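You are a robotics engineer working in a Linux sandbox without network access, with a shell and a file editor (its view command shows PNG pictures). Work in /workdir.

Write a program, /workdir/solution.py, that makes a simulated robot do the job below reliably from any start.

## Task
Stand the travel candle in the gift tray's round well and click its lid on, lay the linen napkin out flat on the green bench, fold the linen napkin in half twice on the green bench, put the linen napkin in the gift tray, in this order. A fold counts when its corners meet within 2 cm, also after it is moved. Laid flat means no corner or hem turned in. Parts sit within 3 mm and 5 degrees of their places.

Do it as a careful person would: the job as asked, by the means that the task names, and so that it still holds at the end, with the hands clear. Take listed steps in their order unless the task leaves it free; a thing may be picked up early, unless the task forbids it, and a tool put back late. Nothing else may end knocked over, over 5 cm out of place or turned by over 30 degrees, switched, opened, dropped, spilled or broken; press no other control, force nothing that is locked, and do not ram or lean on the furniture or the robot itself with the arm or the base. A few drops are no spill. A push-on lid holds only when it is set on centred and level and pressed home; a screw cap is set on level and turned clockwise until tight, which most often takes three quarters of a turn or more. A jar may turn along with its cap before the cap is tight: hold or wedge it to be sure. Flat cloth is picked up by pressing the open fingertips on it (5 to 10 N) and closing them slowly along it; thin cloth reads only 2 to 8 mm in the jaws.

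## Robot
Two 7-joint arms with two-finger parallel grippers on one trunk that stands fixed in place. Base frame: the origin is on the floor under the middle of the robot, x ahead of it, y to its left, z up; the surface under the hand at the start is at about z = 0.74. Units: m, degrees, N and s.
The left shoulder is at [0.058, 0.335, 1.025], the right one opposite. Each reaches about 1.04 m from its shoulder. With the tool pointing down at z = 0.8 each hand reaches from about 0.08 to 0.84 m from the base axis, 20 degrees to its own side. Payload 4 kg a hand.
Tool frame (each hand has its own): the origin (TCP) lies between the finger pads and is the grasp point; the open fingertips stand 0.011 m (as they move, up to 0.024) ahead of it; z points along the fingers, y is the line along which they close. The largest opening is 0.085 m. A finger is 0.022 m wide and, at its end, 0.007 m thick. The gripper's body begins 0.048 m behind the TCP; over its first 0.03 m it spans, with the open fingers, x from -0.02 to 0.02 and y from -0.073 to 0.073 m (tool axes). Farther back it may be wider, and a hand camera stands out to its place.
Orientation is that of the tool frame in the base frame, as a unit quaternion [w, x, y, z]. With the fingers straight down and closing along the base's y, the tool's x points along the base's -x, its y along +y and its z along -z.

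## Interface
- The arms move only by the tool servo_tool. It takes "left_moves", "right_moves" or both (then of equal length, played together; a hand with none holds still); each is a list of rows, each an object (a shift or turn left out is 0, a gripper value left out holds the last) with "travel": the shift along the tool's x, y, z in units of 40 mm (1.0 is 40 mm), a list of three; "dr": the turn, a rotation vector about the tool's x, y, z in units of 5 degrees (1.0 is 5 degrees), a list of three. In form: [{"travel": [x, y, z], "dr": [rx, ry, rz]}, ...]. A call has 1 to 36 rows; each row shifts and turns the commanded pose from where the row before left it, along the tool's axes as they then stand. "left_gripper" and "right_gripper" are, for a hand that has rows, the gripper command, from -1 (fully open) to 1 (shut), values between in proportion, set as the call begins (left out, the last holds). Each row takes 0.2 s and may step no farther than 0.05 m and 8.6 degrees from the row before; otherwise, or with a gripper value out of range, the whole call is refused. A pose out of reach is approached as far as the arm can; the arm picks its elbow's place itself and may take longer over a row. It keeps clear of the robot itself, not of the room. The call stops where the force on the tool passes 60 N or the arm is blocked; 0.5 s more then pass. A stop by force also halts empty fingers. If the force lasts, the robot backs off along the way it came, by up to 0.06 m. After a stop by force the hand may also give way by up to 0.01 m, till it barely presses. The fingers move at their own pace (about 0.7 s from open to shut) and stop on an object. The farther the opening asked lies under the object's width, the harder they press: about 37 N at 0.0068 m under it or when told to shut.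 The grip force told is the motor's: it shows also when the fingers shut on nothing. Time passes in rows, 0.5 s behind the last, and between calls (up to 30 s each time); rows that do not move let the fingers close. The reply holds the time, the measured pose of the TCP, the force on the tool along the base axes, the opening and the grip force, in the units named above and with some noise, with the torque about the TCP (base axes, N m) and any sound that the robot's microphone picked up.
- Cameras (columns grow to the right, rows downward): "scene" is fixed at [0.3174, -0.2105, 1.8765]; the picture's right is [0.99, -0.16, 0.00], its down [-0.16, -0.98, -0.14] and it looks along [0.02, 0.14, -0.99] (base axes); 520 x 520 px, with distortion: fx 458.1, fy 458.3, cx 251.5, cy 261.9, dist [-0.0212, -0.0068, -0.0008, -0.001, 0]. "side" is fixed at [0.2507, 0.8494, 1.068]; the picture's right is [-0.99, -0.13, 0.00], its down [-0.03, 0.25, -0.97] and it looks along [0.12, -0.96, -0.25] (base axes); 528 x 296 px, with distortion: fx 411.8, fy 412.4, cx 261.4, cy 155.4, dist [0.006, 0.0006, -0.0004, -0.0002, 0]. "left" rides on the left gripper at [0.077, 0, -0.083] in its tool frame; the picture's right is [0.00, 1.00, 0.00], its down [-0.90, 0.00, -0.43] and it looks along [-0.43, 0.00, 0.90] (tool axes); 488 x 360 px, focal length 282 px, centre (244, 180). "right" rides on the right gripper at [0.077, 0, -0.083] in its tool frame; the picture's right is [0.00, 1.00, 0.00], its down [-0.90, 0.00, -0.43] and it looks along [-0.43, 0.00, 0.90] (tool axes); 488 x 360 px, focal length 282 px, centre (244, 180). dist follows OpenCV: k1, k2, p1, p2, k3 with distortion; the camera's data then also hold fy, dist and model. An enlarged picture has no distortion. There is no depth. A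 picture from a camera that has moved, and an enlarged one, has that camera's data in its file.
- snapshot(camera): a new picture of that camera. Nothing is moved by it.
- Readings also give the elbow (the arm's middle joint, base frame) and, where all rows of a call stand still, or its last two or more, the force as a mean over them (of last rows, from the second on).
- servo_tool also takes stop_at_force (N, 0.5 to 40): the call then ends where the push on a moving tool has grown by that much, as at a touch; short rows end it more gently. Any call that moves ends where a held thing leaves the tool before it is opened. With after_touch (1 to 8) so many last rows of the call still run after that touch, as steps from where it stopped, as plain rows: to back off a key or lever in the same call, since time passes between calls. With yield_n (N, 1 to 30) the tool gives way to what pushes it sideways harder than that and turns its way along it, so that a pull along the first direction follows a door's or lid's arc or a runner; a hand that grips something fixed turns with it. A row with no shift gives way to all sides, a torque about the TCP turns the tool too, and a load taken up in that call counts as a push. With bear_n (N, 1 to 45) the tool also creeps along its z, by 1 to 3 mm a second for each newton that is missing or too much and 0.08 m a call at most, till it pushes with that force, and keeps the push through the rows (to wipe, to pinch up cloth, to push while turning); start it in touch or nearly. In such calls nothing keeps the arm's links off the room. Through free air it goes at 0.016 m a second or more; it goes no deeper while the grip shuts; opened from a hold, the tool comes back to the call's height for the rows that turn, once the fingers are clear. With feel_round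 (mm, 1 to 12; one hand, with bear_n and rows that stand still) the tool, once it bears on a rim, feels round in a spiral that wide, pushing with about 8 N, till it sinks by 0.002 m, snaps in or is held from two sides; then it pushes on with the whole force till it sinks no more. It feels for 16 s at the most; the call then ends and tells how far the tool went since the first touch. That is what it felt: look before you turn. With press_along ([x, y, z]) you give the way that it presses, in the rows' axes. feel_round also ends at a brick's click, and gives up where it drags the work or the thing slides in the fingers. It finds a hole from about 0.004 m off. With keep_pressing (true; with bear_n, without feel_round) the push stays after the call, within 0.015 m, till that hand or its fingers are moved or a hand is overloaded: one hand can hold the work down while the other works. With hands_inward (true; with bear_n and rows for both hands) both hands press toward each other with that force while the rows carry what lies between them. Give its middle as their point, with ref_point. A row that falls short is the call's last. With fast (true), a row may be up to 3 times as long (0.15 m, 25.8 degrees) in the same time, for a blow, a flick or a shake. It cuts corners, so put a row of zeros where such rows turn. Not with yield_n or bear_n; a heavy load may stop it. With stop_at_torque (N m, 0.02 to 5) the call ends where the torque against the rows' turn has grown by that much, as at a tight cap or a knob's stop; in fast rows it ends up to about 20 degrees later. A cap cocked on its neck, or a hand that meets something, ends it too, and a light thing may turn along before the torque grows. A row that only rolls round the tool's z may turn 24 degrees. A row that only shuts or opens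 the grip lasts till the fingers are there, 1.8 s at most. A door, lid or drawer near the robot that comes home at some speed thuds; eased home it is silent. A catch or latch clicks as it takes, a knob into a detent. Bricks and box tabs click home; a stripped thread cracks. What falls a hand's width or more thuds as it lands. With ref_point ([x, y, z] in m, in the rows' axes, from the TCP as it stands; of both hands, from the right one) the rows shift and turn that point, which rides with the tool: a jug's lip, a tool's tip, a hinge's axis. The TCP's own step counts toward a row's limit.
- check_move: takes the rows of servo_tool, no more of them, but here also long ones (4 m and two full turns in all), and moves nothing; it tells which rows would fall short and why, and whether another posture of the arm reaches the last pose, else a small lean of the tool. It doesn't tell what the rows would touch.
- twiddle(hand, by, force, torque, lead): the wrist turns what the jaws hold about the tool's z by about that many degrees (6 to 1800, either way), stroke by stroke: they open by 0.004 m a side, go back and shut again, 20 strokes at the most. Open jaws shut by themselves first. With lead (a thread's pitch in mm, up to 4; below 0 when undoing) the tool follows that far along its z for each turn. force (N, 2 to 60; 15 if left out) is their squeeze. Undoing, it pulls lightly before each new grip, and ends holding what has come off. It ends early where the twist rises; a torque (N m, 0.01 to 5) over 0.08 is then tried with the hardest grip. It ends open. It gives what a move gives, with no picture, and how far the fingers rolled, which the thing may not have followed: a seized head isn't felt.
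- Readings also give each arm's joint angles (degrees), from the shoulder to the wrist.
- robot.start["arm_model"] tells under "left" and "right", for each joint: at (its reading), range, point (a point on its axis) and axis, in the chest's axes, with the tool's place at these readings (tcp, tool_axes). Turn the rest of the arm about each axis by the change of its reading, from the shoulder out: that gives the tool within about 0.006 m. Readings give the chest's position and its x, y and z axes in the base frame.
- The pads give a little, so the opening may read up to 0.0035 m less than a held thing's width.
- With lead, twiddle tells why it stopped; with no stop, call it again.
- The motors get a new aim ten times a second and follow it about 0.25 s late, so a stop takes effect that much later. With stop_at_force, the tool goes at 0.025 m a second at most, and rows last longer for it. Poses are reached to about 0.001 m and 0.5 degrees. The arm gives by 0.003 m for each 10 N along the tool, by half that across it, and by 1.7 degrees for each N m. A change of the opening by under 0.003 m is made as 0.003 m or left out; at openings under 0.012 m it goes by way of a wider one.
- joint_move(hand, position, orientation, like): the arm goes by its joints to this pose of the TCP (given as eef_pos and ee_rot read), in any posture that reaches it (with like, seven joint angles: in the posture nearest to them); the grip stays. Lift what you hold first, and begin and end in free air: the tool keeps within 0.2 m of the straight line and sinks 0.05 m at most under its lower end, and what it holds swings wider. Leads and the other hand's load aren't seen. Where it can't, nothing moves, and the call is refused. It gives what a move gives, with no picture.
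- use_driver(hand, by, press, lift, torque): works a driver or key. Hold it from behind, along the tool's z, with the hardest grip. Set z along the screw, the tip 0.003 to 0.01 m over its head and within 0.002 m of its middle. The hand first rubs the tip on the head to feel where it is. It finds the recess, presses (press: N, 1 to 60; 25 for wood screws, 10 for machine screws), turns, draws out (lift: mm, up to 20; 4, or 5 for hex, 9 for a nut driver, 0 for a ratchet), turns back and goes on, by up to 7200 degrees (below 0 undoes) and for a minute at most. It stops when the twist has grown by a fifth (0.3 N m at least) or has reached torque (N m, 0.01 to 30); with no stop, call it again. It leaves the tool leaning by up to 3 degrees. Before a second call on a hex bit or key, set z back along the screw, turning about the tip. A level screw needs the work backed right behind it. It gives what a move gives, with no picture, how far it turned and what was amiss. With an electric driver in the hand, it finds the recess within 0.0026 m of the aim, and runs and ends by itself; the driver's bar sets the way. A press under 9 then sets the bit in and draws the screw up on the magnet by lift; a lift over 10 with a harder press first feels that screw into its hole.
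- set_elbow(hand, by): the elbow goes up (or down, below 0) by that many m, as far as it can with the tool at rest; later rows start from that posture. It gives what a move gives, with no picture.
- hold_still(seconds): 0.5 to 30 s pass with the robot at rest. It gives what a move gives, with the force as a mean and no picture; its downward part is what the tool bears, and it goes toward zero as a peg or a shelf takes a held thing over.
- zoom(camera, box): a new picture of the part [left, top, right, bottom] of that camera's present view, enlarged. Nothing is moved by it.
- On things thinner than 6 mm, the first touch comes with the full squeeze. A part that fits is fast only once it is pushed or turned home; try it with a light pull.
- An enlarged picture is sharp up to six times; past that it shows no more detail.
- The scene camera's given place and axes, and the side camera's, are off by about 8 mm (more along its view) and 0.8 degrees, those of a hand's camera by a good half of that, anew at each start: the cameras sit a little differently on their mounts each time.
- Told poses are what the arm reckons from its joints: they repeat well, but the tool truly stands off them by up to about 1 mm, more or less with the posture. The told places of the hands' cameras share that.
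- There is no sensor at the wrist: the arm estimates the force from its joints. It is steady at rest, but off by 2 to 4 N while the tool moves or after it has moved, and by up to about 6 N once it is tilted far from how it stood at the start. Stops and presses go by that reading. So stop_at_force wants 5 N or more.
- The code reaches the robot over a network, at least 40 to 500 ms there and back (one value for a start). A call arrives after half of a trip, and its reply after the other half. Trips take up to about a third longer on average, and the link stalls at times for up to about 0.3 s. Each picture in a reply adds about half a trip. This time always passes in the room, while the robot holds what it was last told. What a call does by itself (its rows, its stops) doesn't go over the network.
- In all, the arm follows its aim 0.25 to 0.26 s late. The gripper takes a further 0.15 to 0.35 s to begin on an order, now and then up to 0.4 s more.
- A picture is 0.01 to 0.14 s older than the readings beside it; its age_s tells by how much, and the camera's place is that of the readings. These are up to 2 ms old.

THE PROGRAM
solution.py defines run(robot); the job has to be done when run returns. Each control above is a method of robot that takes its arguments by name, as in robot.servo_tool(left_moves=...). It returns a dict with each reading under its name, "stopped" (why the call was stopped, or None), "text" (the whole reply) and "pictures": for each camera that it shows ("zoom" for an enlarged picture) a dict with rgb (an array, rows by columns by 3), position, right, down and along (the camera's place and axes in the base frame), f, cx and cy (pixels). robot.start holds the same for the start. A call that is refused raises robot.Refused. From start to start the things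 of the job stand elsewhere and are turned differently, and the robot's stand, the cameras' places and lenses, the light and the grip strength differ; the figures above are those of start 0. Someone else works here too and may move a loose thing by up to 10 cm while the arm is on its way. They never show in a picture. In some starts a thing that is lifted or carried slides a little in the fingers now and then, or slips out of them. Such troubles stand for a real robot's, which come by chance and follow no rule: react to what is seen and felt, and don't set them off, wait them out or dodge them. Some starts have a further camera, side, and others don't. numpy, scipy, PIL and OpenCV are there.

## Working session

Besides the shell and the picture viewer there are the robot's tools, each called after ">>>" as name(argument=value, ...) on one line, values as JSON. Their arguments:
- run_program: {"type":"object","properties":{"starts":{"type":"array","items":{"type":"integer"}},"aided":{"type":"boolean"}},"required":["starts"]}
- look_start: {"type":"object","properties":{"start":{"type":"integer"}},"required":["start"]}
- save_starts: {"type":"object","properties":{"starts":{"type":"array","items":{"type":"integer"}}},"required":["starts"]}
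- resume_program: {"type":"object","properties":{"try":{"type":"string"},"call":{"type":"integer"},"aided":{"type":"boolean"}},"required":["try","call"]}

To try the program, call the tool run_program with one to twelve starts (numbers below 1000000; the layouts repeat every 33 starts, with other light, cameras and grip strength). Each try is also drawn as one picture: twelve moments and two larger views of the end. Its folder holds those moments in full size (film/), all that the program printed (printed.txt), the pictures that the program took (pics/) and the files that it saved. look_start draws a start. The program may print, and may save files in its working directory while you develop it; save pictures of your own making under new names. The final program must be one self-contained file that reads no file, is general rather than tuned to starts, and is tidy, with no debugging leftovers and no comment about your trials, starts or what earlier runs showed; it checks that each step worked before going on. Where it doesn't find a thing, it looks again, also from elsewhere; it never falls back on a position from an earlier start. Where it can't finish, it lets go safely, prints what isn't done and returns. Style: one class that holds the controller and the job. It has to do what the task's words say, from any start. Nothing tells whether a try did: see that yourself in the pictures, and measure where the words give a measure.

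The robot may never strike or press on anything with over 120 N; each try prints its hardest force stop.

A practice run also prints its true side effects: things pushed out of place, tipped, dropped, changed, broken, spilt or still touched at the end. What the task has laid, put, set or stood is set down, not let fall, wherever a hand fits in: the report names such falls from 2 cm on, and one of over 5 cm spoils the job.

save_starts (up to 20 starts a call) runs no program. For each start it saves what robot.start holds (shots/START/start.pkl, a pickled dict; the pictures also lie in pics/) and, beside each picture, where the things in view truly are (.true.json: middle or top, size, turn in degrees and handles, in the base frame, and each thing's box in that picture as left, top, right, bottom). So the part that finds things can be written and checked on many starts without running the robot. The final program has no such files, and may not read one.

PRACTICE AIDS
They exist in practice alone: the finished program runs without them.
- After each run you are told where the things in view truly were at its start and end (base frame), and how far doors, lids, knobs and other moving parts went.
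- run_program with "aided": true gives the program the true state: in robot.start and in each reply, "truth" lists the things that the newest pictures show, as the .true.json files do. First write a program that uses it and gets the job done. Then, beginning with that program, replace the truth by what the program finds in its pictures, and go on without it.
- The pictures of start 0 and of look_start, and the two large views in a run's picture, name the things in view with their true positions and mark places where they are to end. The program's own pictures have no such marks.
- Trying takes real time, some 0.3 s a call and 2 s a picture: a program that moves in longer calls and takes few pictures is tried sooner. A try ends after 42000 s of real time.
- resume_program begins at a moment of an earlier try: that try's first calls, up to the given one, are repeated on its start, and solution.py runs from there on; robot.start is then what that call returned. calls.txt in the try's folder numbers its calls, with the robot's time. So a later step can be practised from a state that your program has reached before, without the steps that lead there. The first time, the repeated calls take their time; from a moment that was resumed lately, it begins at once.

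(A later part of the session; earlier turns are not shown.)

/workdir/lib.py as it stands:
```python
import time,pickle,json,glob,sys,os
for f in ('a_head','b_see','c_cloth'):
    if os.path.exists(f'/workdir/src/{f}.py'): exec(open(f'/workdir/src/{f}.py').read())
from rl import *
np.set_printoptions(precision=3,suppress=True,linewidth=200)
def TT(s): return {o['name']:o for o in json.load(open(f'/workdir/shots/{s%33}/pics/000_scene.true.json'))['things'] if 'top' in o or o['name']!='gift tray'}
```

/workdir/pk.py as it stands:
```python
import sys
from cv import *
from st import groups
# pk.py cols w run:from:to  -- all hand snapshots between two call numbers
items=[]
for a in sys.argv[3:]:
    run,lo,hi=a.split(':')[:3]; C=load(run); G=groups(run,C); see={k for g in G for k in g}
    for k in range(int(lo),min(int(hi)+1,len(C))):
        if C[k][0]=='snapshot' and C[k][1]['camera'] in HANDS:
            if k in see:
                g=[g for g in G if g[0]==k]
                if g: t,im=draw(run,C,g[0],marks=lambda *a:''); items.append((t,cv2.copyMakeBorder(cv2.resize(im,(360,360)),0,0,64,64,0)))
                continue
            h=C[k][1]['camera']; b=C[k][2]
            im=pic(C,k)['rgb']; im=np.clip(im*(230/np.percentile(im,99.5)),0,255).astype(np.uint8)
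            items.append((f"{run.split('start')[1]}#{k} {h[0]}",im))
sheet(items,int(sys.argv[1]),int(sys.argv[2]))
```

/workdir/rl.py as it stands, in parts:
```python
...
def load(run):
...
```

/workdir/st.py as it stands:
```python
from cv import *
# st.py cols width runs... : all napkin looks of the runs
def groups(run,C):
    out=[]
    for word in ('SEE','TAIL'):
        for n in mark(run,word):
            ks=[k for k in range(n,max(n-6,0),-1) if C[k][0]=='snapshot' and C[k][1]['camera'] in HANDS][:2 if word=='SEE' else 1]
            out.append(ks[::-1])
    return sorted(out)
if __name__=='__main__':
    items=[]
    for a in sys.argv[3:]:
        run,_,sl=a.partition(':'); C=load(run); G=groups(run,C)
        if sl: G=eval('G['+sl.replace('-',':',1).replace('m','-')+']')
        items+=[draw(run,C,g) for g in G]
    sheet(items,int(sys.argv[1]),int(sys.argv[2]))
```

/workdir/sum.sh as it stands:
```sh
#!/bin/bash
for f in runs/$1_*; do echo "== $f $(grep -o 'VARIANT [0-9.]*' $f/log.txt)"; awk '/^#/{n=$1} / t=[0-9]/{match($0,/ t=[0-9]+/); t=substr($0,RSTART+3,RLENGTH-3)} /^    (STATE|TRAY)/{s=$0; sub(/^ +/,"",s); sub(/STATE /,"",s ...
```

```bash
cd /workdir; cat an26.py | head -40; python an26.py 2>&1 | head -40
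```

```text
# does holding a flawed corner cure it?
import re,glob,ast,numpy as np,collections,itertools
S=0.334
def flaw(c):
    best=None
    for sq in (np.array([[0,0],[1,0],[1,1],[0,1]]),np.array([[0,0],[0,1],[1,1],[1,0]])):
        z=(sq[:,0]+1j*sq[:,1])*S; w=c[:,0]+1j*c[:,1]; wt=np.ones(4)
        for _ in range(30):
            zm,wm=z@wt/wt.sum(),w@wt/wt.sum(); r=np.sum(wt*(w-wm)*np.conj(z-zm)); r/=abs(r)
            e=abs((z-zm)*r+wm-w); wt=1/(0.003**2+e**2)
        if best is None or e.sum()<best.sum(): best=e
    return np.hypot(best,c[:,2]-0.741)*1e3
rows=[]
for f in sorted(glob.glob('runs/02[012]*/log.txt')):
    c=None;prev=None;pos={}
    for l in open(f):
        m=re.search(r'nap (\[\[.*\]\]) open ([\d.]+)',l)
        if m: c=np.array(ast.literal_eval(m[1])); op=float(m[2])
        if l.startswith('    STATE'): h=int(re.search(r' h(\d+)',l)[1])
        if l.startswith('#'):
            n=int(l.split()[0][1:])
            if prev and prev['held'] is None and 'bear_n' in l:
                P=[np.array(ast.literal_eval(p))[:2] for p in re.findall(r'\| [lr] (\[.*?\])',l)]
                prev['held']=[min(np.linalg.norm(k[:2]-p) for p in P)<0.06 for k in prev['c']]
        if l.startswith(('    CHOICE','    FLAT')):
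            if prev and prev['held'] is not None and prev['op']>=0.95: rows.append(dict(prev,c1=c,op1=op,h1=h,flat='FLAT' in l))
            prev=dict(run=f[5:-8],n=n,c=c,op=op,h=h,held=None,way=int(re.search(r'\((-?\d)',l)[1])) if 'CHOICE' in l else None
print(len(rows))
for name,sel in (('not35',lambda r:'022_start35' not in r['run']),('35',lambda r:'022_start35' in r['run'])):
  T=collections.defaultdict(list)
  for r in filter(sel,rows):
    a,b=flaw(r['c']),flaw(r['c1']); k=a.argmax()
    if a[k]>12 and np.sort(a)[-2]<a[k]*0.7:
        T[('raised' if r['c'][k,2]>0.747 else 'low',bool(r['held'][k]),r['way'])].append((r['flat'],r['op1']>0.93 and b[k]<10,r['op1']<0.9))
    else: T[('other',None,r['way'])].append((r['flat'],0,r['op1']<0.9))
  for k in sorted(T,key=str): v=np.array(T[k]); print(name,k,'n',len(v),'flat %d cured %d wrecked %d'%tuple(v.sum(0)))
import pickle; pickle.dump(rows,open('rows26.pkl','wb'))
145
not35 ('low', False, -1) n 4 flat 1 cured 1 wrecked 0
not35 ('low', False, 1) n 30 flat 19 cured 21 wrecked 0
not35 ('low', True, 1) n 11 flat 1 cured 1 wrecked 0
not35 ('other', None, -1) n 7 flat 0 cured 0 wrecked 0
not35 ('other', None, 1) n 20 flat 10 cured 0 wrecked 2
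not35 ('raised', False, 1) n 11 flat 4 cured 1 wrecked 0
not35 ('raised', True, 1) n 5 flat 2 cured 1 wrecked 1
35 ('low', False, 1) n 2 flat 0 cured 0 wrecked 0
35 ('low', True, 1) n 1 flat 0 cured 0 wrecked 0
35 ('other', None, 1) n 4 flat 0 cured 0 wrecked 2
35 ('raised', False, 1) n 42 flat 0 cured 0 wrecked 1
35 ('raised', True, -1) n 1 flat 0 cured 0 wrecked 0
35 ('raised', True, 1) n 7 flat 0 cured 0 wrecked 1
```

```bash
cd /workdir; cat > an28.py <<'E'
import re,glob,sys,collections,numpy as np
T=collections.defaultdict(list)
for f in sorted(glob.glob('runs/022_*/log.txt')):
    for l in open(f):
        m=re.match(r'    RESULT (\S+) k(\d+) W (\S+) (\S+) \| before (.*) \| after (.*) \| gaps (.*)',l)
        if not m: continue
        b=np.array(m[5].split(),float); a=np.array(m[6].split(),float); g=np.array(m[7].split(),float)
        if g[:2].max()>12 or float(m[4])>6: continue
        T[m[1]].append((int(m[2]),float(m[4]),*a,*g[2:]))
for k,v in sorted(T.items()):
    v=np.array(v); both=(v[:,3:5].max(1)<=137)
    print(k,'n',len(v),'both',both.sum(),'gap<=10',(v[:,6:].max(1)<=10).sum(),'<=14',(v[:,6:].max(1)<=14).sum(),'both&<=12',(both&(v[:,6:].max(1)<=12)).sum(),'k0',(v[:,0]==0).sum())
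E
python an28.py; grep -n "def take_layers" -A22 old/e_job_022.py; grep -n "def smooth" -A22 old/e_job_022.py; for f in runs/022_*; do grep -o " t=[0-9]*" $f/log.txt | tail -1; done | tr '\n' ' '
```

```text
0.0/0.046/12/0.012 n 40 both 24 gap<=10 9 <=14 14 both&<=12 7 k0 22
0.035/0.046/18/0.012 n 46 both 15 gap<=10 14 <=14 26 both&<=12 6 k0 42
0.035/0.046/8/0.012 n 36 both 25 gap<=10 7 <=14 12 both&<=12 7 k0 12
0.05/0.054/8/0.012 n 32 both 30 gap<=10 9 <=14 13 both&<=12 10 k0 6
0.065/0.038/8/0.016 n 32 both 30 gap<=10 11 <=14 16 both&<=12 15 k0 3
0.065/0.046/8/0.012 n 31 both 31 gap<=10 12 <=14 18 both&<=12 13 k0 5
317:    def take_layers(self, crease, hem, rise=0.05, opening=PINCH, force=8, inset=0.012):
318-        """Pinches the crease and lifts it, which raises a ridge in both layers, and pinches that at the hems.
319-
320-        Tells whether the hand there has both layers.
321-        """
322-        out, span = unit(crease - hem), length(crease - hem) - 0.013
323-        slack = span - math.sqrt(span ** 2 - rise * (rise + PINCH))
324-        grips = kept_apart(lambda splay: {
325-            'left': pinching('left', crease - 0.013 * out, heading(out) + 180, PINCH, -splay * out),
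326-            'right': pinching('right', hem + inset * out, heading(out) - 180, opening, splay * out)},
327-            np.interp(self.front, [0.4, 0.46], [12, 17]))
328-        self.try_go({hand: shifted(p, z=0.04) for hand, p in grips.items()}, PINCH)
329-        if not self.pinch({'left': grips['left']}):
330-            return False
331-        self.move({'left': shifted(grips['left'], -slack * out, rise), 'right': shifted(grips['right'], z=0.03)}, 0.015)
332-        if not self.pinch({'right': grips['right']}, opening, force):
333-            return False
334-        self.move({'left': shifted(grips['left'], z=0.05), 'right': shifted(self.at('right'), z=0.05)}, 0.015)
335-        return self.width('right') > 0.0025
336-
337-    def smooth(self, middle, along):
338-        """Sets the once folded napkin down again and draws its halves apart."""
339-        self.move({h: shifted(self.at(h), z=min(0.012 - self.tips(h)[2], 0) * self.has_cloth(h)) for h in HANDS}, 0.02)
337:    def smooth(self, middle, along):
338-        """Sets the once folded napkin down again and draws its halves apart."""
339-        self.move({h: shifted(self.at(h), z=min(0.012 - self.tips(h)[2], 0) * self.has_cloth(h)) for h in HANDS}, 0.02)
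340-        self.hold(HANDS, width=0.04)
341-        self.move({h: shifted(self.at(h), z=max(0.05 - self.tips(h)[2], 0)) for h in HANDS})
342-        poses = {h: touching(h, middle + SIDE[h] * 0.1 * along, self.at(h)[3], 0.004) for h in HANDS}
343-        self.move({h: [shifted(self.at(h), SIDE[h] * 0.1 * along), shifted(p, z=0.04)] for h, p in poses.items()})
344-        self.move(poses, 0.012)
345-        self.hold(HANDS, 4, bear_n=15)
346-        self.move({h: shifted(self.at(h), SIDE[h] * 0.04 * along) for h in HANDS}, 0.008, bear_n=15)
347-        self.move({hand: lifted(hand, self.at(hand)) for hand in HANDS})
348-
349-    def middle_line(self, outline):
350-        """The middles of the crease and of the hems of the once folded napkin."""
351-        box = frame(outline)
352-        crease, hem = (outline[np.linalg.norm(outline - box[k].mean(0), axis=1).argmin()] for k in ([2, 3], [0, 1]))
353-        out = turned(unit(box[0] + box[3] - box[1] - box[2]), -90)
354-        crease, hem = (box.mean(0) + (end - box.mean(0)) @ out * out for end in (crease, hem))
355-        return hem + out * min(length(crease - hem), NAPKIN_SIDE / 2 + 0.002), hem
356-
357-    def fold_again(self, outline):
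358-        crease, hem = self.middle_line(outline)
359-        if self.take_layers(crease, hem):
 t=7196  t=7206  t=8967  t=6886  t=7112  t=7095  t=6975  t=6987  t=6892  t=6969  t=6791  t=6905 
```

```bash
cd /workdir; ./sum.sh 023 | cut -c1-420
```

```text
== runs/023_start892 VARIANT 0.456

  FLAT@766 W2.0/2.0 #355{[173,342] h7 0.51 top8 [8,3]} F2 W3.2/3.2 #381{[169,185] h20 0.26 top38 [32,26,6,25,29,23]} #407{TRAY [177,189] h23 0.26 top36 [15,23,5,11,13,22] False 0.009 923.6} unfold end 1277
== runs/023_start893 VARIANT 0.208

  FLAT@805 W1.9/1.9 #373{[173,338] h7 0.51 top12 [14,4]} F2 W3.6/3.2 #399{[170,174] h16 0.25 top21 [26,18,25,18,15,8]} #425{TRAY [168,178] h17 0.26 top27 [29,11,15,22,18,5] True 0.0 959.6} end 959
== runs/023_start894 VARIANT 0.308

  FLAT@410 W2.4/2.0 #181{[174,338] h9 0.5 top10 [4,3]} F2 W2.0/2.7 #211{[185,188] h29 0.28 top27 [23,30,23,25,39,28]} unfold 
  FLAT@836 W2.0/2.0 #330{[173,342] h8 0.51 top7 [4,7]} F2 W2.7/3.1 #360{[171,185] h20 0.26 top19 [29,31,37,5,12,13]} #386{TRAY [186,197] h43 0.27 top29 [25,73,30,54,11,48] False 0.0076 1031.9} unfold end 1271
== runs/023_start896 VARIANT 0.358

  FLAT@916 W1.9/1.9 #351{[172,338] h9 0.5 top11 [1,11]} F2 W2.4/3.2 #376{[188,190] h36 0.28 top22 [10,59,34,50,28,36]} unfold end 1276
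== runs/023_start898 VARIANT 0.41

  FLAT@409 W2.0/2.0 #223{[173,342] h9 0.51 top11 [9,9]} F2 W3.2/2.9 #249{[175,178] h12 0.27 top29 [33,3,12,35,41,10]} #275{TRAY [169,171] h12 0.26 top26 [1,4,11,4,11,8] True 0.0 567.5} unfold end 1270
== runs/023_start899 VARIANT 0.258

  FLAT@640 W1.9/1.9 #276{[173,338] h12 0.5 top26 [16,9]} F2 W1.9/2.4 #302{[181,182] h30 0.27 top37 [29,36,22,12,28,31]} unfold end 1299
== runs/023_start903 VARIANT 0.208

  FLAT@762 W1.9/1.9 #319{[173,339] h7 0.51 top9 [8,4]} F2 W1.6/2.4 #345{[171,174] h29 0.25 top30 [32,19,15,36,37,8]} unfold 
  FLAT@1212 W1.9/1.9 #492{[173,340] h10 0.51 top9 [10,4]} F2 W2.4/2.9 #518{[169,179] h16 0.26 top23 [13,22,28,9,16,8]} #544{TRAY [169,181] h15 0.25 top35 [9,20,27,26,32,9] True 0.0047 1387.0} end 1387
== runs/023_start908 VARIANT 0.408

  FLAT@390 W2.0/2.0 #217{[173,343] h10 0.52 top8 [7,5]} F2 W3.1/3.1 #245{[173,185] h14 0.28 top20 [5,20,25,18,23,6]} unfold 
  FLAT@1085 W2.0/2.0 #522{[172,341] h9 0.51 top6 [4,5]} F2 W2.7/2.7 #548{[172,191] h19 0.28 top32 [15,24,27,37,38,4]} unfold end 1281
== runs/023_start911 VARIANT 0.258

  FLAT@836 W2.1/2.1 #377{[171,342] h9 0.52 top9 [9,11]} F2 #404{[195,254] h80 0.31 top31 [36,125,90,75]} end 1297
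== runs/023_start912 VARIANT 0.358

  FLAT@548 W2.0/2.0 #247{[174,340] h7 0.52 top10 [2,2]} F2 W3.2/3.2 #276{[179,182] h16 0.27 top28 [25,20,7,6,26,20]} #302{TRAY [194,206] h44 0.28 top27 [70,68,51,7,22,18] False 0.004 745.9} unfold 
  FLAT@1144 W2.4/2.4 #459{[175,340] h27 0.48 top31 [5,11]} end 1264
== runs/023_start917 VARIANT 0.308

  FLAT@576 W2.0/2.0 #269{[172,340] h8 0.51 top9 [6,6]} F2 W2.3/3.2 #297{[181,184] h28 0.27 top20 [13,44,22,32,10,25]} #323{TRAY [178,184] h25 0.27 top33 [10,37,15,28,12,31] True 0.004 758.5} unfold 
  FLAT@1012 W2.0/2.0 #437{[172,338] h8 0.51 top10 [1,5]} F2 #466{[186,188] h29 0.26 top33 [27,130,124,125,118,8]} end 1295
== runs/023_start919 VARIANT 0.458

  FLAT@771 W1.9/1.9 #356{[174,336] h6 0.5 top15 [4,5]} F2 W1.9/3.2 #386{[173,176] h20 0.26 top36 [29,51,39,41,22,19]} #412{TRAY [179,191] h32 0.26 top33 [21,43,32,29,16,13] False 0.0053 939.3} unfold 
  FLAT@1105 W1.9/9.2 #502{[182,345] h15 0.52 top19 [37,11]} end 1270
```

```bash
cd /workdir; cat > an29.py <<'E'
import re,glob,ast,sys,collections,numpy as np,pickle
R=[]
for f in sorted(glob.glob('runs/022_*/log.txt')):
    c=None;P={}
    for l in open(f):
        m=re.search(r'nap (\[\[.*\]\]) open ([\d.]+)',l)
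        if m: c=np.array(ast.literal_eval(m[1]))
        if l.startswith('#'):
            n=int(l.split()[0][1:])
            for h,p in re.findall(r'\| ([lr]) (\[.*?\])',l): P[h]=np.array(ast.literal_eval(p))
        if l.startswith('    FLAT'):
            near, far = np.argsort(c[:, 0])[:2], np.argsort(c[:, 0])[2:]
            near, far = near[np.argsort(-c[near, 1])], far[np.argsort(-c[far, 1])]
            order=[near[0], far[0], far[1], near[1]]
        if l.startswith('    TRY'): c0=c[order]; n0=n
        m=re.match(r'    RESULT (\S+) k(\d+) W (\S+) (\S+) \| before (.*) \| after (.*) \| gaps (.*)',l)
        if not m: continue
        b=np.array(m[5].split(),float); a=np.array(m[6].split(),float); g=np.array(m[7].split(),float)
        al=c0[:2,:2].mean(0)-c0[2:,:2].mean(0); al/=np.linalg.norm(al); out=np.array([al[1],-al[0]])
        off=np.array([(c0[0]-c0[1])[:2]@out,(c0[3]-c0[2])[:2]@out])*1e3
        R.append(dict(run=f[5:-8],n=n,n0=n0,var=m[1],k=int(m[2]),W=float(m[4]),b=b,a=a,g=g,off=off,c0=c0,c1=c[order]))
pickle.dump(R,open('rows29.pkl','wb'))
T=collections.defaultdict(list)
for r in R:
    if r['W']>6 or np.abs(r['b']-167).max()>9: continue
    o=r['off'].mean(); bn=int(np.digitize(o,[-6,-2,2,6]))
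    gath=r['b']-r['a']; d=np.array([gath[0]-gath[1],gath[3]-gath[2]])
    T[(r['var'].split('/')[0]+'/'+r['var'].split('/')[2],bn)].append((o,r['W'],d.mean(),d.max(),r['a'][1:3].max()<=137))
for k,v in sorted(T.items()):
    v=np.array(v); print(k,'n',len(v),'off %.0f'%v[:,0].mean(),'W>2.6 %d'%(v[:,1]>2.6).sum(),'both %d'%v[:,4].sum(),'dmean %.0f'%v[:,2].mean(),'dmax<8: %d'%(v[:,3]<8).sum())
E
python an29.py
```

```text
('0.0/12', 0) n 10 off -9 W>2.6 4 both 4 dmean 8 dmax<8: 3
('0.0/12', 1) n 13 off -3 W>2.6 8 both 10 dmean 8 dmax<8: 5
('0.0/12', 2) n 31 off -1 W>2.6 10 both 18 dmean 9 dmax<8: 7
('0.0/12', 3) n 3 off 3 W>2.6 0 both 0 dmean 10 dmax<8: 0
('0.035/18', 0) n 7 off -10 W>2.6 5 both 3 dmean 4 dmax<8: 4
('0.035/18', 1) n 20 off -4 W>2.6 8 both 6 dmean 6 dmax<8: 8
('0.035/18', 2) n 23 off -0 W>2.6 11 both 8 dmean 6 dmax<8: 9
('0.035/18', 3) n 5 off 2 W>2.6 2 both 2 dmean 5 dmax<8: 2
('0.035/8', 0) n 6 off -9 W>2.6 6 both 6 dmean 7 dmax<8: 2
('0.035/8', 1) n 17 off -4 W>2.6 14 both 13 dmean 8 dmax<8: 5
('0.035/8', 2) n 18 off -0 W>2.6 8 both 11 dmean 9 dmax<8: 4
('0.035/8', 3) n 1 off 2 W>2.6 1 both 1 dmean 6 dmax<8: 0
('0.05/8', 0) n 10 off -9 W>2.6 10 both 9 dmean 3 dmax<8: 7
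('0.05/8', 1) n 11 off -3 W>2.6 9 both 11 dmean 9 dmax<8: 3
('0.05/8', 2) n 15 off -1 W>2.6 12 both 13 dmean 8 dmax<8: 3
('0.05/8', 3) n 2 off 3 W>2.6 2 both 2 dmean 10 dmax<8: 1
('0.065/8', 0) n 20 off -10 W>2.6 16 both 20 dmean 6 dmax<8: 10
('0.065/8', 1) n 32 off -4 W>2.6 22 both 30 dmean 6 dmax<8: 14
('0.065/8', 2) n 30 off -0 W>2.6 25 both 27 dmean 6 dmax<8: 16
('0.065/8', 3) n 3 off 3 W>2.6 3 both 3 dmean 6 dmax<8: 1
```

```bash
cd /workdir; for r in 003 004 010 015 016 017 020 021 022 023; do for f in $(ls -d runs/${r}_* | head -3); do python - "$f" <<'E'
import sys,re
f=sys.argv[1]
try: L=open(f+'/log.txt').read()
except Exception as e: print(f,'nolog'); sys.exit()
real=sum(int(x) for x in re.findall(r' real (\d+)',L)); t=re.findall(r' t=(\d+)',L)
snap=[int(x) for x in re.findall(r'snapshot .*? real (\d+)',L)]
print(f,'real',real,'sim',t[-1] if t else None,'snaps',len(snap),sum(snap),'calls',L.count('\n#'))
E
done; done; cat runs/023_start893/calls.txt | head -5; ls runs/023_start893 runs/023_start893/film
```

```text
runs/003_start0 nolog
runs/004_start0 nolog
runs/004_start11 nolog
runs/004_start12 nolog
runs/010_start30 real 513 sim 425 snaps 6 26 calls 52
runs/015_start0 nolog
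runs/016_start1 nolog
runs/017_start33 real 3854 sim 835 snaps 75 106 calls 370
runs/017_start34 real 4608 sim 998 snaps 65 67 calls 377
runs/017_start35 real 3919 sim 934 snaps 90 107 calls 439
runs/020_start66 real 8130 sim 1342 snaps 121 170 calls 633
runs/020_start69 real 5924 sim 1295 snaps 95 97 calls 627
runs/020_start71 real 6322 sim 1250 snaps 94 105 calls 543
runs/021_start32 real 8930 sim 1597 snaps 106 132 calls 686
runs/021_start67 real 7753 sim 1553 snaps 96 145 calls 611
runs/021_start68 real 8397 sim 1504 snaps 94 108 calls 634
runs/022_start33 real 41907 sim 7196 snaps 362 477 calls 3194
runs/022_start34 real 41913 sim 7206 snaps 344 452 calls 3165
runs/022_start35 real 41871 sim 8967 snaps 536 550 calls 4376
runs/023_start892 real 3219 sim 1277 snaps 93 90 calls 530
runs/023_start893 real 2191 sim 959 snaps 74 19 calls 426
runs/023_start894 real 3558 sim 1271 snaps 69 78 calls 475
1 1.5 s joint_move
2 2.9 s joint_move
3 2.9 s snapshot
4 3.0 s snapshot
5 13.0 s joint_move
runs/023_start893:
calls.pkl
calls.txt
film
film.png
log.txt
pics
printed.txt
solution.py

runs/023_start893/film:
00_0s.png
01_49s.png
02_79s.png
03_123s.png
04_161s.png
05_230s.png
06_292s.png
07_418s.png
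08_520s.png
09_714s.png
10_841s.png
11_960s.png
```

```bash
cd /workdir; python - <<'E'
import pickle,numpy as np
R=pickle.load(open('rows29.pkl','rb'))
for r in R:
    if r['W']>30 and np.abs(r['b']-167).max()<14: print(r['run'],r['n0'],r['n'],r['var'],r['b'],r['a'], np.round(r['c1'][:,2]*1e3-741))
E
cat cv.py | head -60
```

```text
022_start34 1235 1250 0.065/0.046/8/0.012 [168. 164. 166. 156.] [159. 157. 153. 147.] [5. 0. 4. 6.]
022_start34 1297 1310 0.065/0.038/8/0.016 [167. 164. 161. 156.] [152. 151. 148. 145.] [7. 0. 3. 7.]
022_start34 1425 1439 0.065/0.046/8/0.012 [167. 163. 164. 160.] [155. 153. 150. 147.] [7. 0. 4. 7.]
022_start34 1486 1499 0.065/0.038/8/0.016 [165. 161. 166. 159.] [151. 149. 152. 147.] [7. 0. 4. 7.]
022_start34 1703 1718 0.0/0.046/12/0.012 [169. 164. 167. 155.] [165. 160. 162. 152.] [6. 0. 4. 5.]
022_start34 2747 2753 0.05/0.054/8/0.012 [166. 159. 171. 159.] [167. 160. 170. 158.] [4. 6. 1. 0.]
022_start34 2767 2773 0.035/0.046/8/0.012 [165. 156. 172. 161.] [250. 241.  86.  76.] [2. 5. 1. 0.]
022_start40 1364 1377 0.065/0.038/8/0.016 [154. 170. 167. 165.] [155. 165. 157. 154.] [1. 0. 1. 3.]
022_start40 2151 2163 0.065/0.046/8/0.012 [155. 172. 163. 168.] [145. 156. 151. 156.] [ 1.  0.  0. 10.]
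022_start43 1746 1764 0.0/0.046/12/0.012 [168. 170. 166. 167.] [163. 172. 152. 151.] [0. 0. 0. 3.]
022_start45 2267 2282 0.065/0.038/8/0.016 [166. 168. 168. 170.] [150. 152. 140. 141.] [2. 1. 0. 0.]
022_start52 2833 2848 0.065/0.046/8/0.012 [167. 167. 170. 156.] [156. 155. 155. 144.] [2. 0. 0. 0.]
022_start59 584 597 0.065/0.038/8/0.016 [166. 163. 169. 164.] [155. 152. 155. 151.] [1. 0. 0. 0.]
022_start59 710 725 0.065/0.046/8/0.012 [154. 167. 166. 157.] [148. 157. 157. 151.] [0. 0. 0. 0.]
022_start59 2230 2242 0.065/0.038/8/0.016 [155. 167. 166. 165.] [150. 161. 149. 147.] [4. 3. 0. 4.]
022_start59 2949 2961 0.065/0.038/8/0.016 [160. 167. 168. 168.] [158. 166. 148. 148.] [1. 0. 0. 1.]
022_start59 3226 3241 0.065/0.038/8/0.016 [159. 167. 164. 168.] [156. 167. 151. 142.] [1. 0. 0. 4.]
022_start61 1422 1435 0.065/0.046/8/0.012 [163. 169. 165. 160.] [154. 160. 155. 150.] [0. 0. 0. 2.]
022_start61 2878 2891 0.065/0.038/8/0.016 [170. 168. 165. 157.] [159. 157. 153. 146.] [ 1.  0.  0. 12.]
from lib import *
from mv import sheet,pic,mark
import ast
def mounts(run):
    t=open(f'/workdir/runs/{run}/log.txt').read()
    a=t.index('mount '); b=t.index('front',a)
    return eval(t[a+6:b],{'array':np.array})
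def views_of(run,C,ks):
    M=mounts(run); mats={}
    for n,kw,r in C:
        if n=='snapshot' and kw['camera'] in HANDS and kw['camera'] not in mats: mats[kw['camera']]=make_view(r['pictures'][kw['camera']],kw['camera'])['mat']
    out=[]
    for k in ks:
        h=C[k][1]['camera']; p=pic(C,k); v=remount(make_view(p,h,mats[h]),M[h]); v['rgb']=p['rgb']; out.append(v)
    return out
def topview(views,mid,span=0.22,cell=0.001,z=0.742):
    pts=grid_around(mid,span,cell,z); acc=0;w=0
    for v in views:
        d=pts-v['at']; wt=sample(v,v['clear'],pts)*(-d[...,2]/np.linalg.norm(d,axis=-1))**120+1e-30*sample(v,np.ones(v['clear'].shape),pts)
        acc=acc+sample(v,v['rgb'],pts)*wt[...,None]; w=w+wt
    im=(acc/(w[...,None]+1e-40))[::-1,::-1]; im=np.clip(im*200/np.percentile(im,99),0,255).astype(np.uint8).copy()
    return im,lambda p:(int(round((mid[1]+span-p[1])/cell)),int(round((mid[0]+span-p[0])/cell)))
def feet(im,px,at,R,op,h,ok=True):
    tip=at+R[:,2]*tip_ahead(op)
    for sg in (-1,1):
        c=tip+sg*R[:,1]*(op/2+0.0035)
        cv2.polylines(im,[np.array([px(c+a*0.011*R[:,0]+d*0.0035*R[:,1]) for a,d in ((1,1),(1,-1),(-1,-1),(-1,1))])],True,(255,0,0) if not ok else (255,255,0) if h=='left' else (0,255,0),2)
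def napkin_of(run,C,ks,views,mid):
    pts=grid_around(mid,0.4,0.0015,0.742); free=np.ones(pts.shape[:2],bool)
    t=open(f'/workdir/runs/{run}/log.txt').read(); ls=[l for l in t.split('\n') if ' well ' in l and ' at ' in l]
    if ls:
        w=np.array(eval(ls[-1].split('well')[1])); free=(np.abs(pts[...,:2]-w-[0.111,0])-TRAY_SIZE/2).max(-1)>0.012
    return find_napkin(views,pts,free)
def draw(run,C,ks,span=0.22,cell=0.001,marks=True):
    views=views_of(run,C,ks); T=None
    for k in ks:
        T=thing(C[k][2],'linen napkin') or T
    mid=np.array(T['centre'][:2]) if T else np.mean([on_plane(v,v['centre'],0.74)[:2] for v in views],0)
    f=napkin_of(run,C,ks,views,mid)
    if f: mid=(f['outline'].min(0)+f['outline'].max(0))/2
    im,px=topview(views,mid,span,cell); tag=''
    if f and marks:
        o,whole=f['outline'],f['whole']
        for p in o[::4]: cv2.circle(im,px(p),0,(0,255,255) if whole else (255,0,255),-1)
        for v in vertices(o): cv2.putText(im,f"{v['angle']:.0f}/{v['square']:.1f}"[:].replace('/0.','/.'),px(v['at']-0.015*v['inward']+[0,.02]),0,.35,(255,255,255),1)
        b=frame(o); tag=f' {length(b[1]-b[0]):.3f}x{length(b[2]-b[1]):.3f} h{hollow(o)*1000:.0f}'
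        if callable(marks): tag+=marks(f,im,px)
        else:
            for k in range(ks[-1]+1,len(C)):
                n,kw,r=C[k]
                if n=='snapshot': break
                if 'bear_n' in kw and any(kw.get(h+'_gripper')==1 for h in HANDS):
                    for h in HANDS:
                        if kw.get(h+'_gripper')==1:
                            b=C[k-1][2]; q=b[h+'_ee_rot']; R=Rotation.from_quat(q[1:]+q[:1]).as_matrix(); op=b[h+'_width']
                            feet(im,px,np.array(b[h+'_eef_pos']),R,op,h,r[h+'_width']>0.0005); tag+=f" {r[h+'_width']*1e3:.1f}"
                    break
    if T:
        for i,c in enumerate(T['own_corners']): cv2.circle(im,px(c),3,(0,0,255),1); cv2.putText(im,str(i),(px(c)[0]+4,px(c)[1]+4),0,.4,(0,0,255),1)
    return (f'{run.split("start")[1]}#{ks[0]}'+tag,im)
```

```bash
cd /workdir; python pk.py 3 488 022_start34:1248:1250 022_start34:1308:1310 022_start34:1437:1439 022_start40:2161:2163 022_start45:2280:2282 022_start52:2846:2848 022_start59:595:597 022_start61:1433:1435 022_start61:2889:2891; sed -n '/^#2834 /,/^#2848 /p' runs/022_start52/log.txt | cut -c1-220
```

```text
#2834 joint_move {'hand': 'left', 'position': [0.544, 0.021, 0.89], 'orientation': [0.002, 0.994, 0.017, -0.105], 'like': [12.844, 35.0, -30.0, 85.0, 20.0, 65.0, -34.807]} real 8 t=6018.8 | l [0.5444, 0.021, 0.8896] F[-2
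#2835 joint_move {'hand': 'right', 'position': [0.417, 0.017, 0.89], 'orientation': [-0.002, 0.994, 0.017, 0.105], 'like': [24.379, 35.0, -30.0, 85.0, 20.0, 65.0, -42.416]} real 5 t=6022.6 | r [0.4175, 0.0168, 0.8897] F[
#2836 servo_tool {'left_moves': 2, 'right_moves': 2, 'left_gripper': -0.082, 'right_gripper': -0.082} real 2 t=6024.1 | l [0.5437, 0.0215, 0.8089] F[-1.4, -1.5, 0.6] w0.0464 g0.0 | r [0.4176, 0.0169, 0.8087] F[-0.5, -0.6
#2837 servo_tool {'left_moves': 2} real 2 t=6025.0 | l [0.5445, 0.0212, 0.7751] F[-2.3, -1.0, 1.4] w0.0464 g0.0
#2838 servo_tool {'left_moves': 2} real 4 t=6026.0 | l [0.5441, 0.0214, 0.7685] F[-1.7, -0.2, 1.0] w0.0459 g0.1
#2839 servo_tool {'left_moves': 6, 'bear_n': 8} real 8 t=6027.8 | l [0.5437, 0.0209, 0.7643] F[-2.2, 0.5, 8.6] w0.0467 g1.5
#2840 servo_tool {'left_moves': 2, 'bear_n': 8, 'left_gripper': 0.882} real 15 t=6030.1 | l [0.5444, 0.0201, 0.7669] F[-1.7, 0.2, 8.3] w0.0057 g5.0
#2841 servo_tool {'left_moves': 1, 'left_gripper': 1.0} real 37 t=6035.7 | l [0.5444, 0.0201, 0.7669] F[-1.8, 0.1, 8.3] w0.0057 g5.6
#2842 servo_tool {'left_moves': 1, 'left_gripper': 0.795} real 12 t=6037.1 | l [0.5444, 0.0201, 0.7673] F[-2.0, -0.4, 1.0] w0.0092 g0.1
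#2843 servo_tool {'left_moves': 1, 'left_gripper': 1.0} real 46 t=6042.7 | l [0.5445, 0.02, 0.7674] F[-1.9, -0.5, 1.0] w0.0032 g15.8
    W 3.2/16
#2844 servo_tool {'left_moves': 5, 'right_moves': 5} real 17 t=6044.3 | l [0.5177, 0.0223, 0.8286] F[2.4, 0.9, -2.7] w0.0032 g15.7 | r [0.4158, 0.018, 0.801] F[-3.9, -0.5, 2.3] w0.0464 g0.0
#2845 servo_tool {'right_moves': 1, 'right_gripper': -0.082} real 8 t=6045.1 | r [0.415, 0.0162, 0.8056] F[-5.5, 0.6, -1.3] w0.0464 g0.0
#2846 servo_tool {'right_moves': 1, 'right_gripper': -0.082} real 8 t=6045.9 | r [0.4152, 0.0161, 0.8055] F[-5.4, 0.6, -1.3] w0.0464 g0.0
#2847 servo_tool {'right_moves': 2} real 10 t=6046.9 | r [0.4198, 0.0154, 0.8906] F[0.5, 0.0, -0.3] w0.0464 g0.1
    EMPTY
#2848 snapshot {'camera': 'right'} real 1 nap [[0.428, -0.139, 0.741], [0.421, -0.129, 0.741], [0.414, 0.171, 0.743], [0.419, 0.17, 0.741]] open 0.41 top 0.821Traceback (most recent call last):
  File "/workdir/pk.py", line 7, in <module>
    run,lo,hi=a.split(':')[:3]; C=load(run); G=groups(run,C); see={k for g in G for k in g}
                                  ~~~~^^^^^
  File "/workdir/rl.py", line 4, in load
    with open(f'runs/{run}/calls.pkl','rb') as f:
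         ~~~~^^^^^^^^^^^^^^^^^^^^^^^^^^^^^^
FileNotFoundError: [Errno 2] No such file or directory: 'runs/022_start34/calls.pkl'
```

View /workdir/v/m.png

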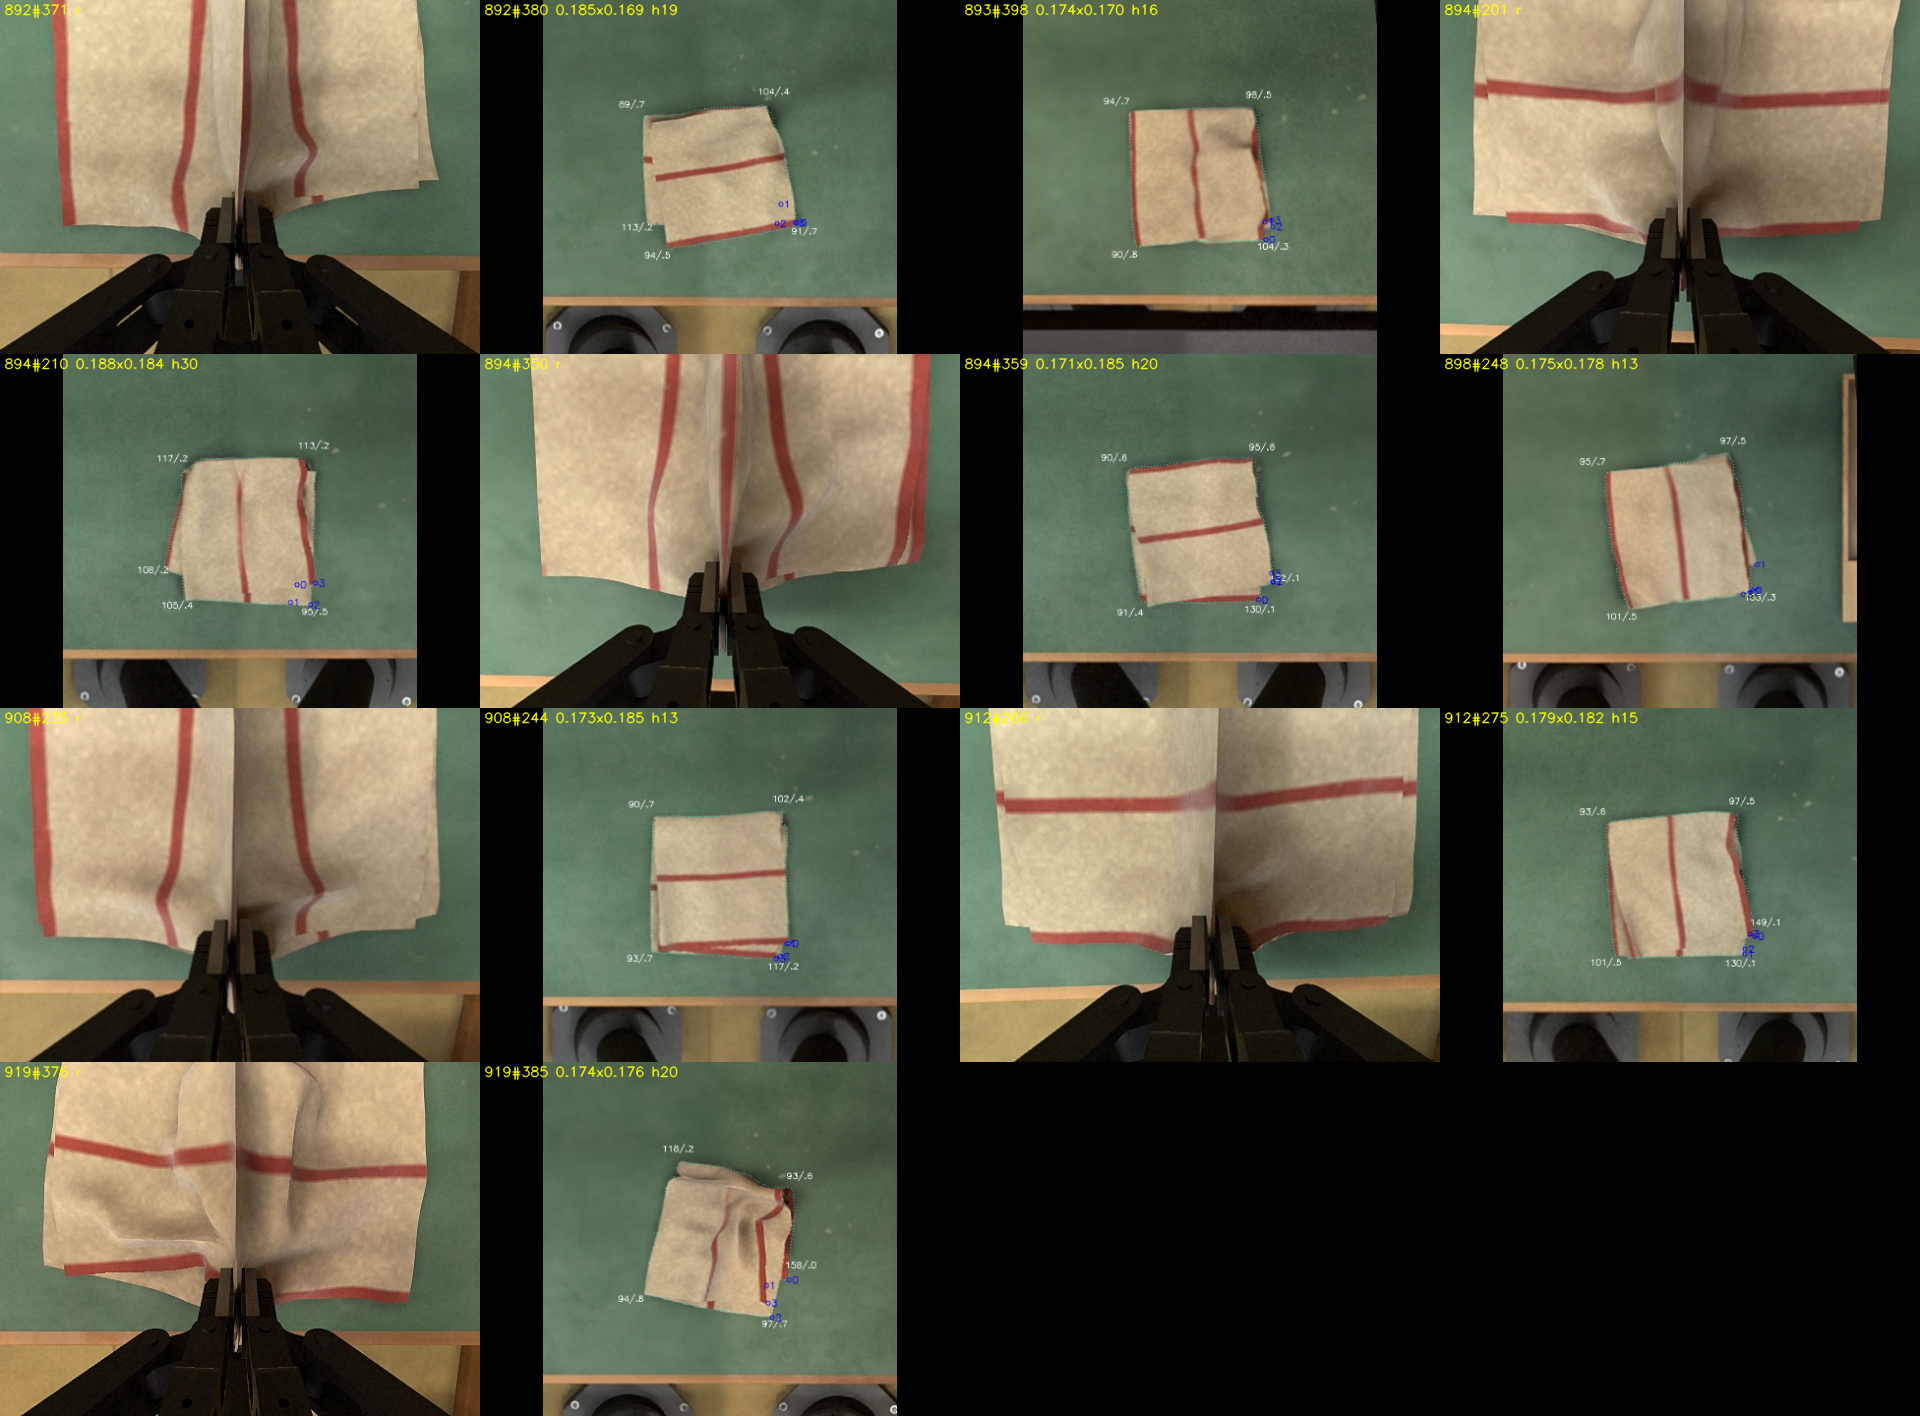

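```bash
cd /workdir; ls runs/022_start52 ; ls runs/022_start52/pics | wc -l;  ls runs/022_start52/pics | tail -8; ls runs/023_start893/pics | tail -5; ls runs/023_start893/pics | wc -l; df -h . | tail -1
```

```text
calls.txt
film.png
log.txt
printed.txt
solution.py
0
476_right.png
477_right.json
477_right.png
478_zoom.json
478_zoom.png
158
/dev/vda        252G  5.2G   76G   7% /ls: cannot access 'runs/022_start52/pics': No such file or directory
ls: cannot access 'runs/022_start52/pics': No such file or directory
```

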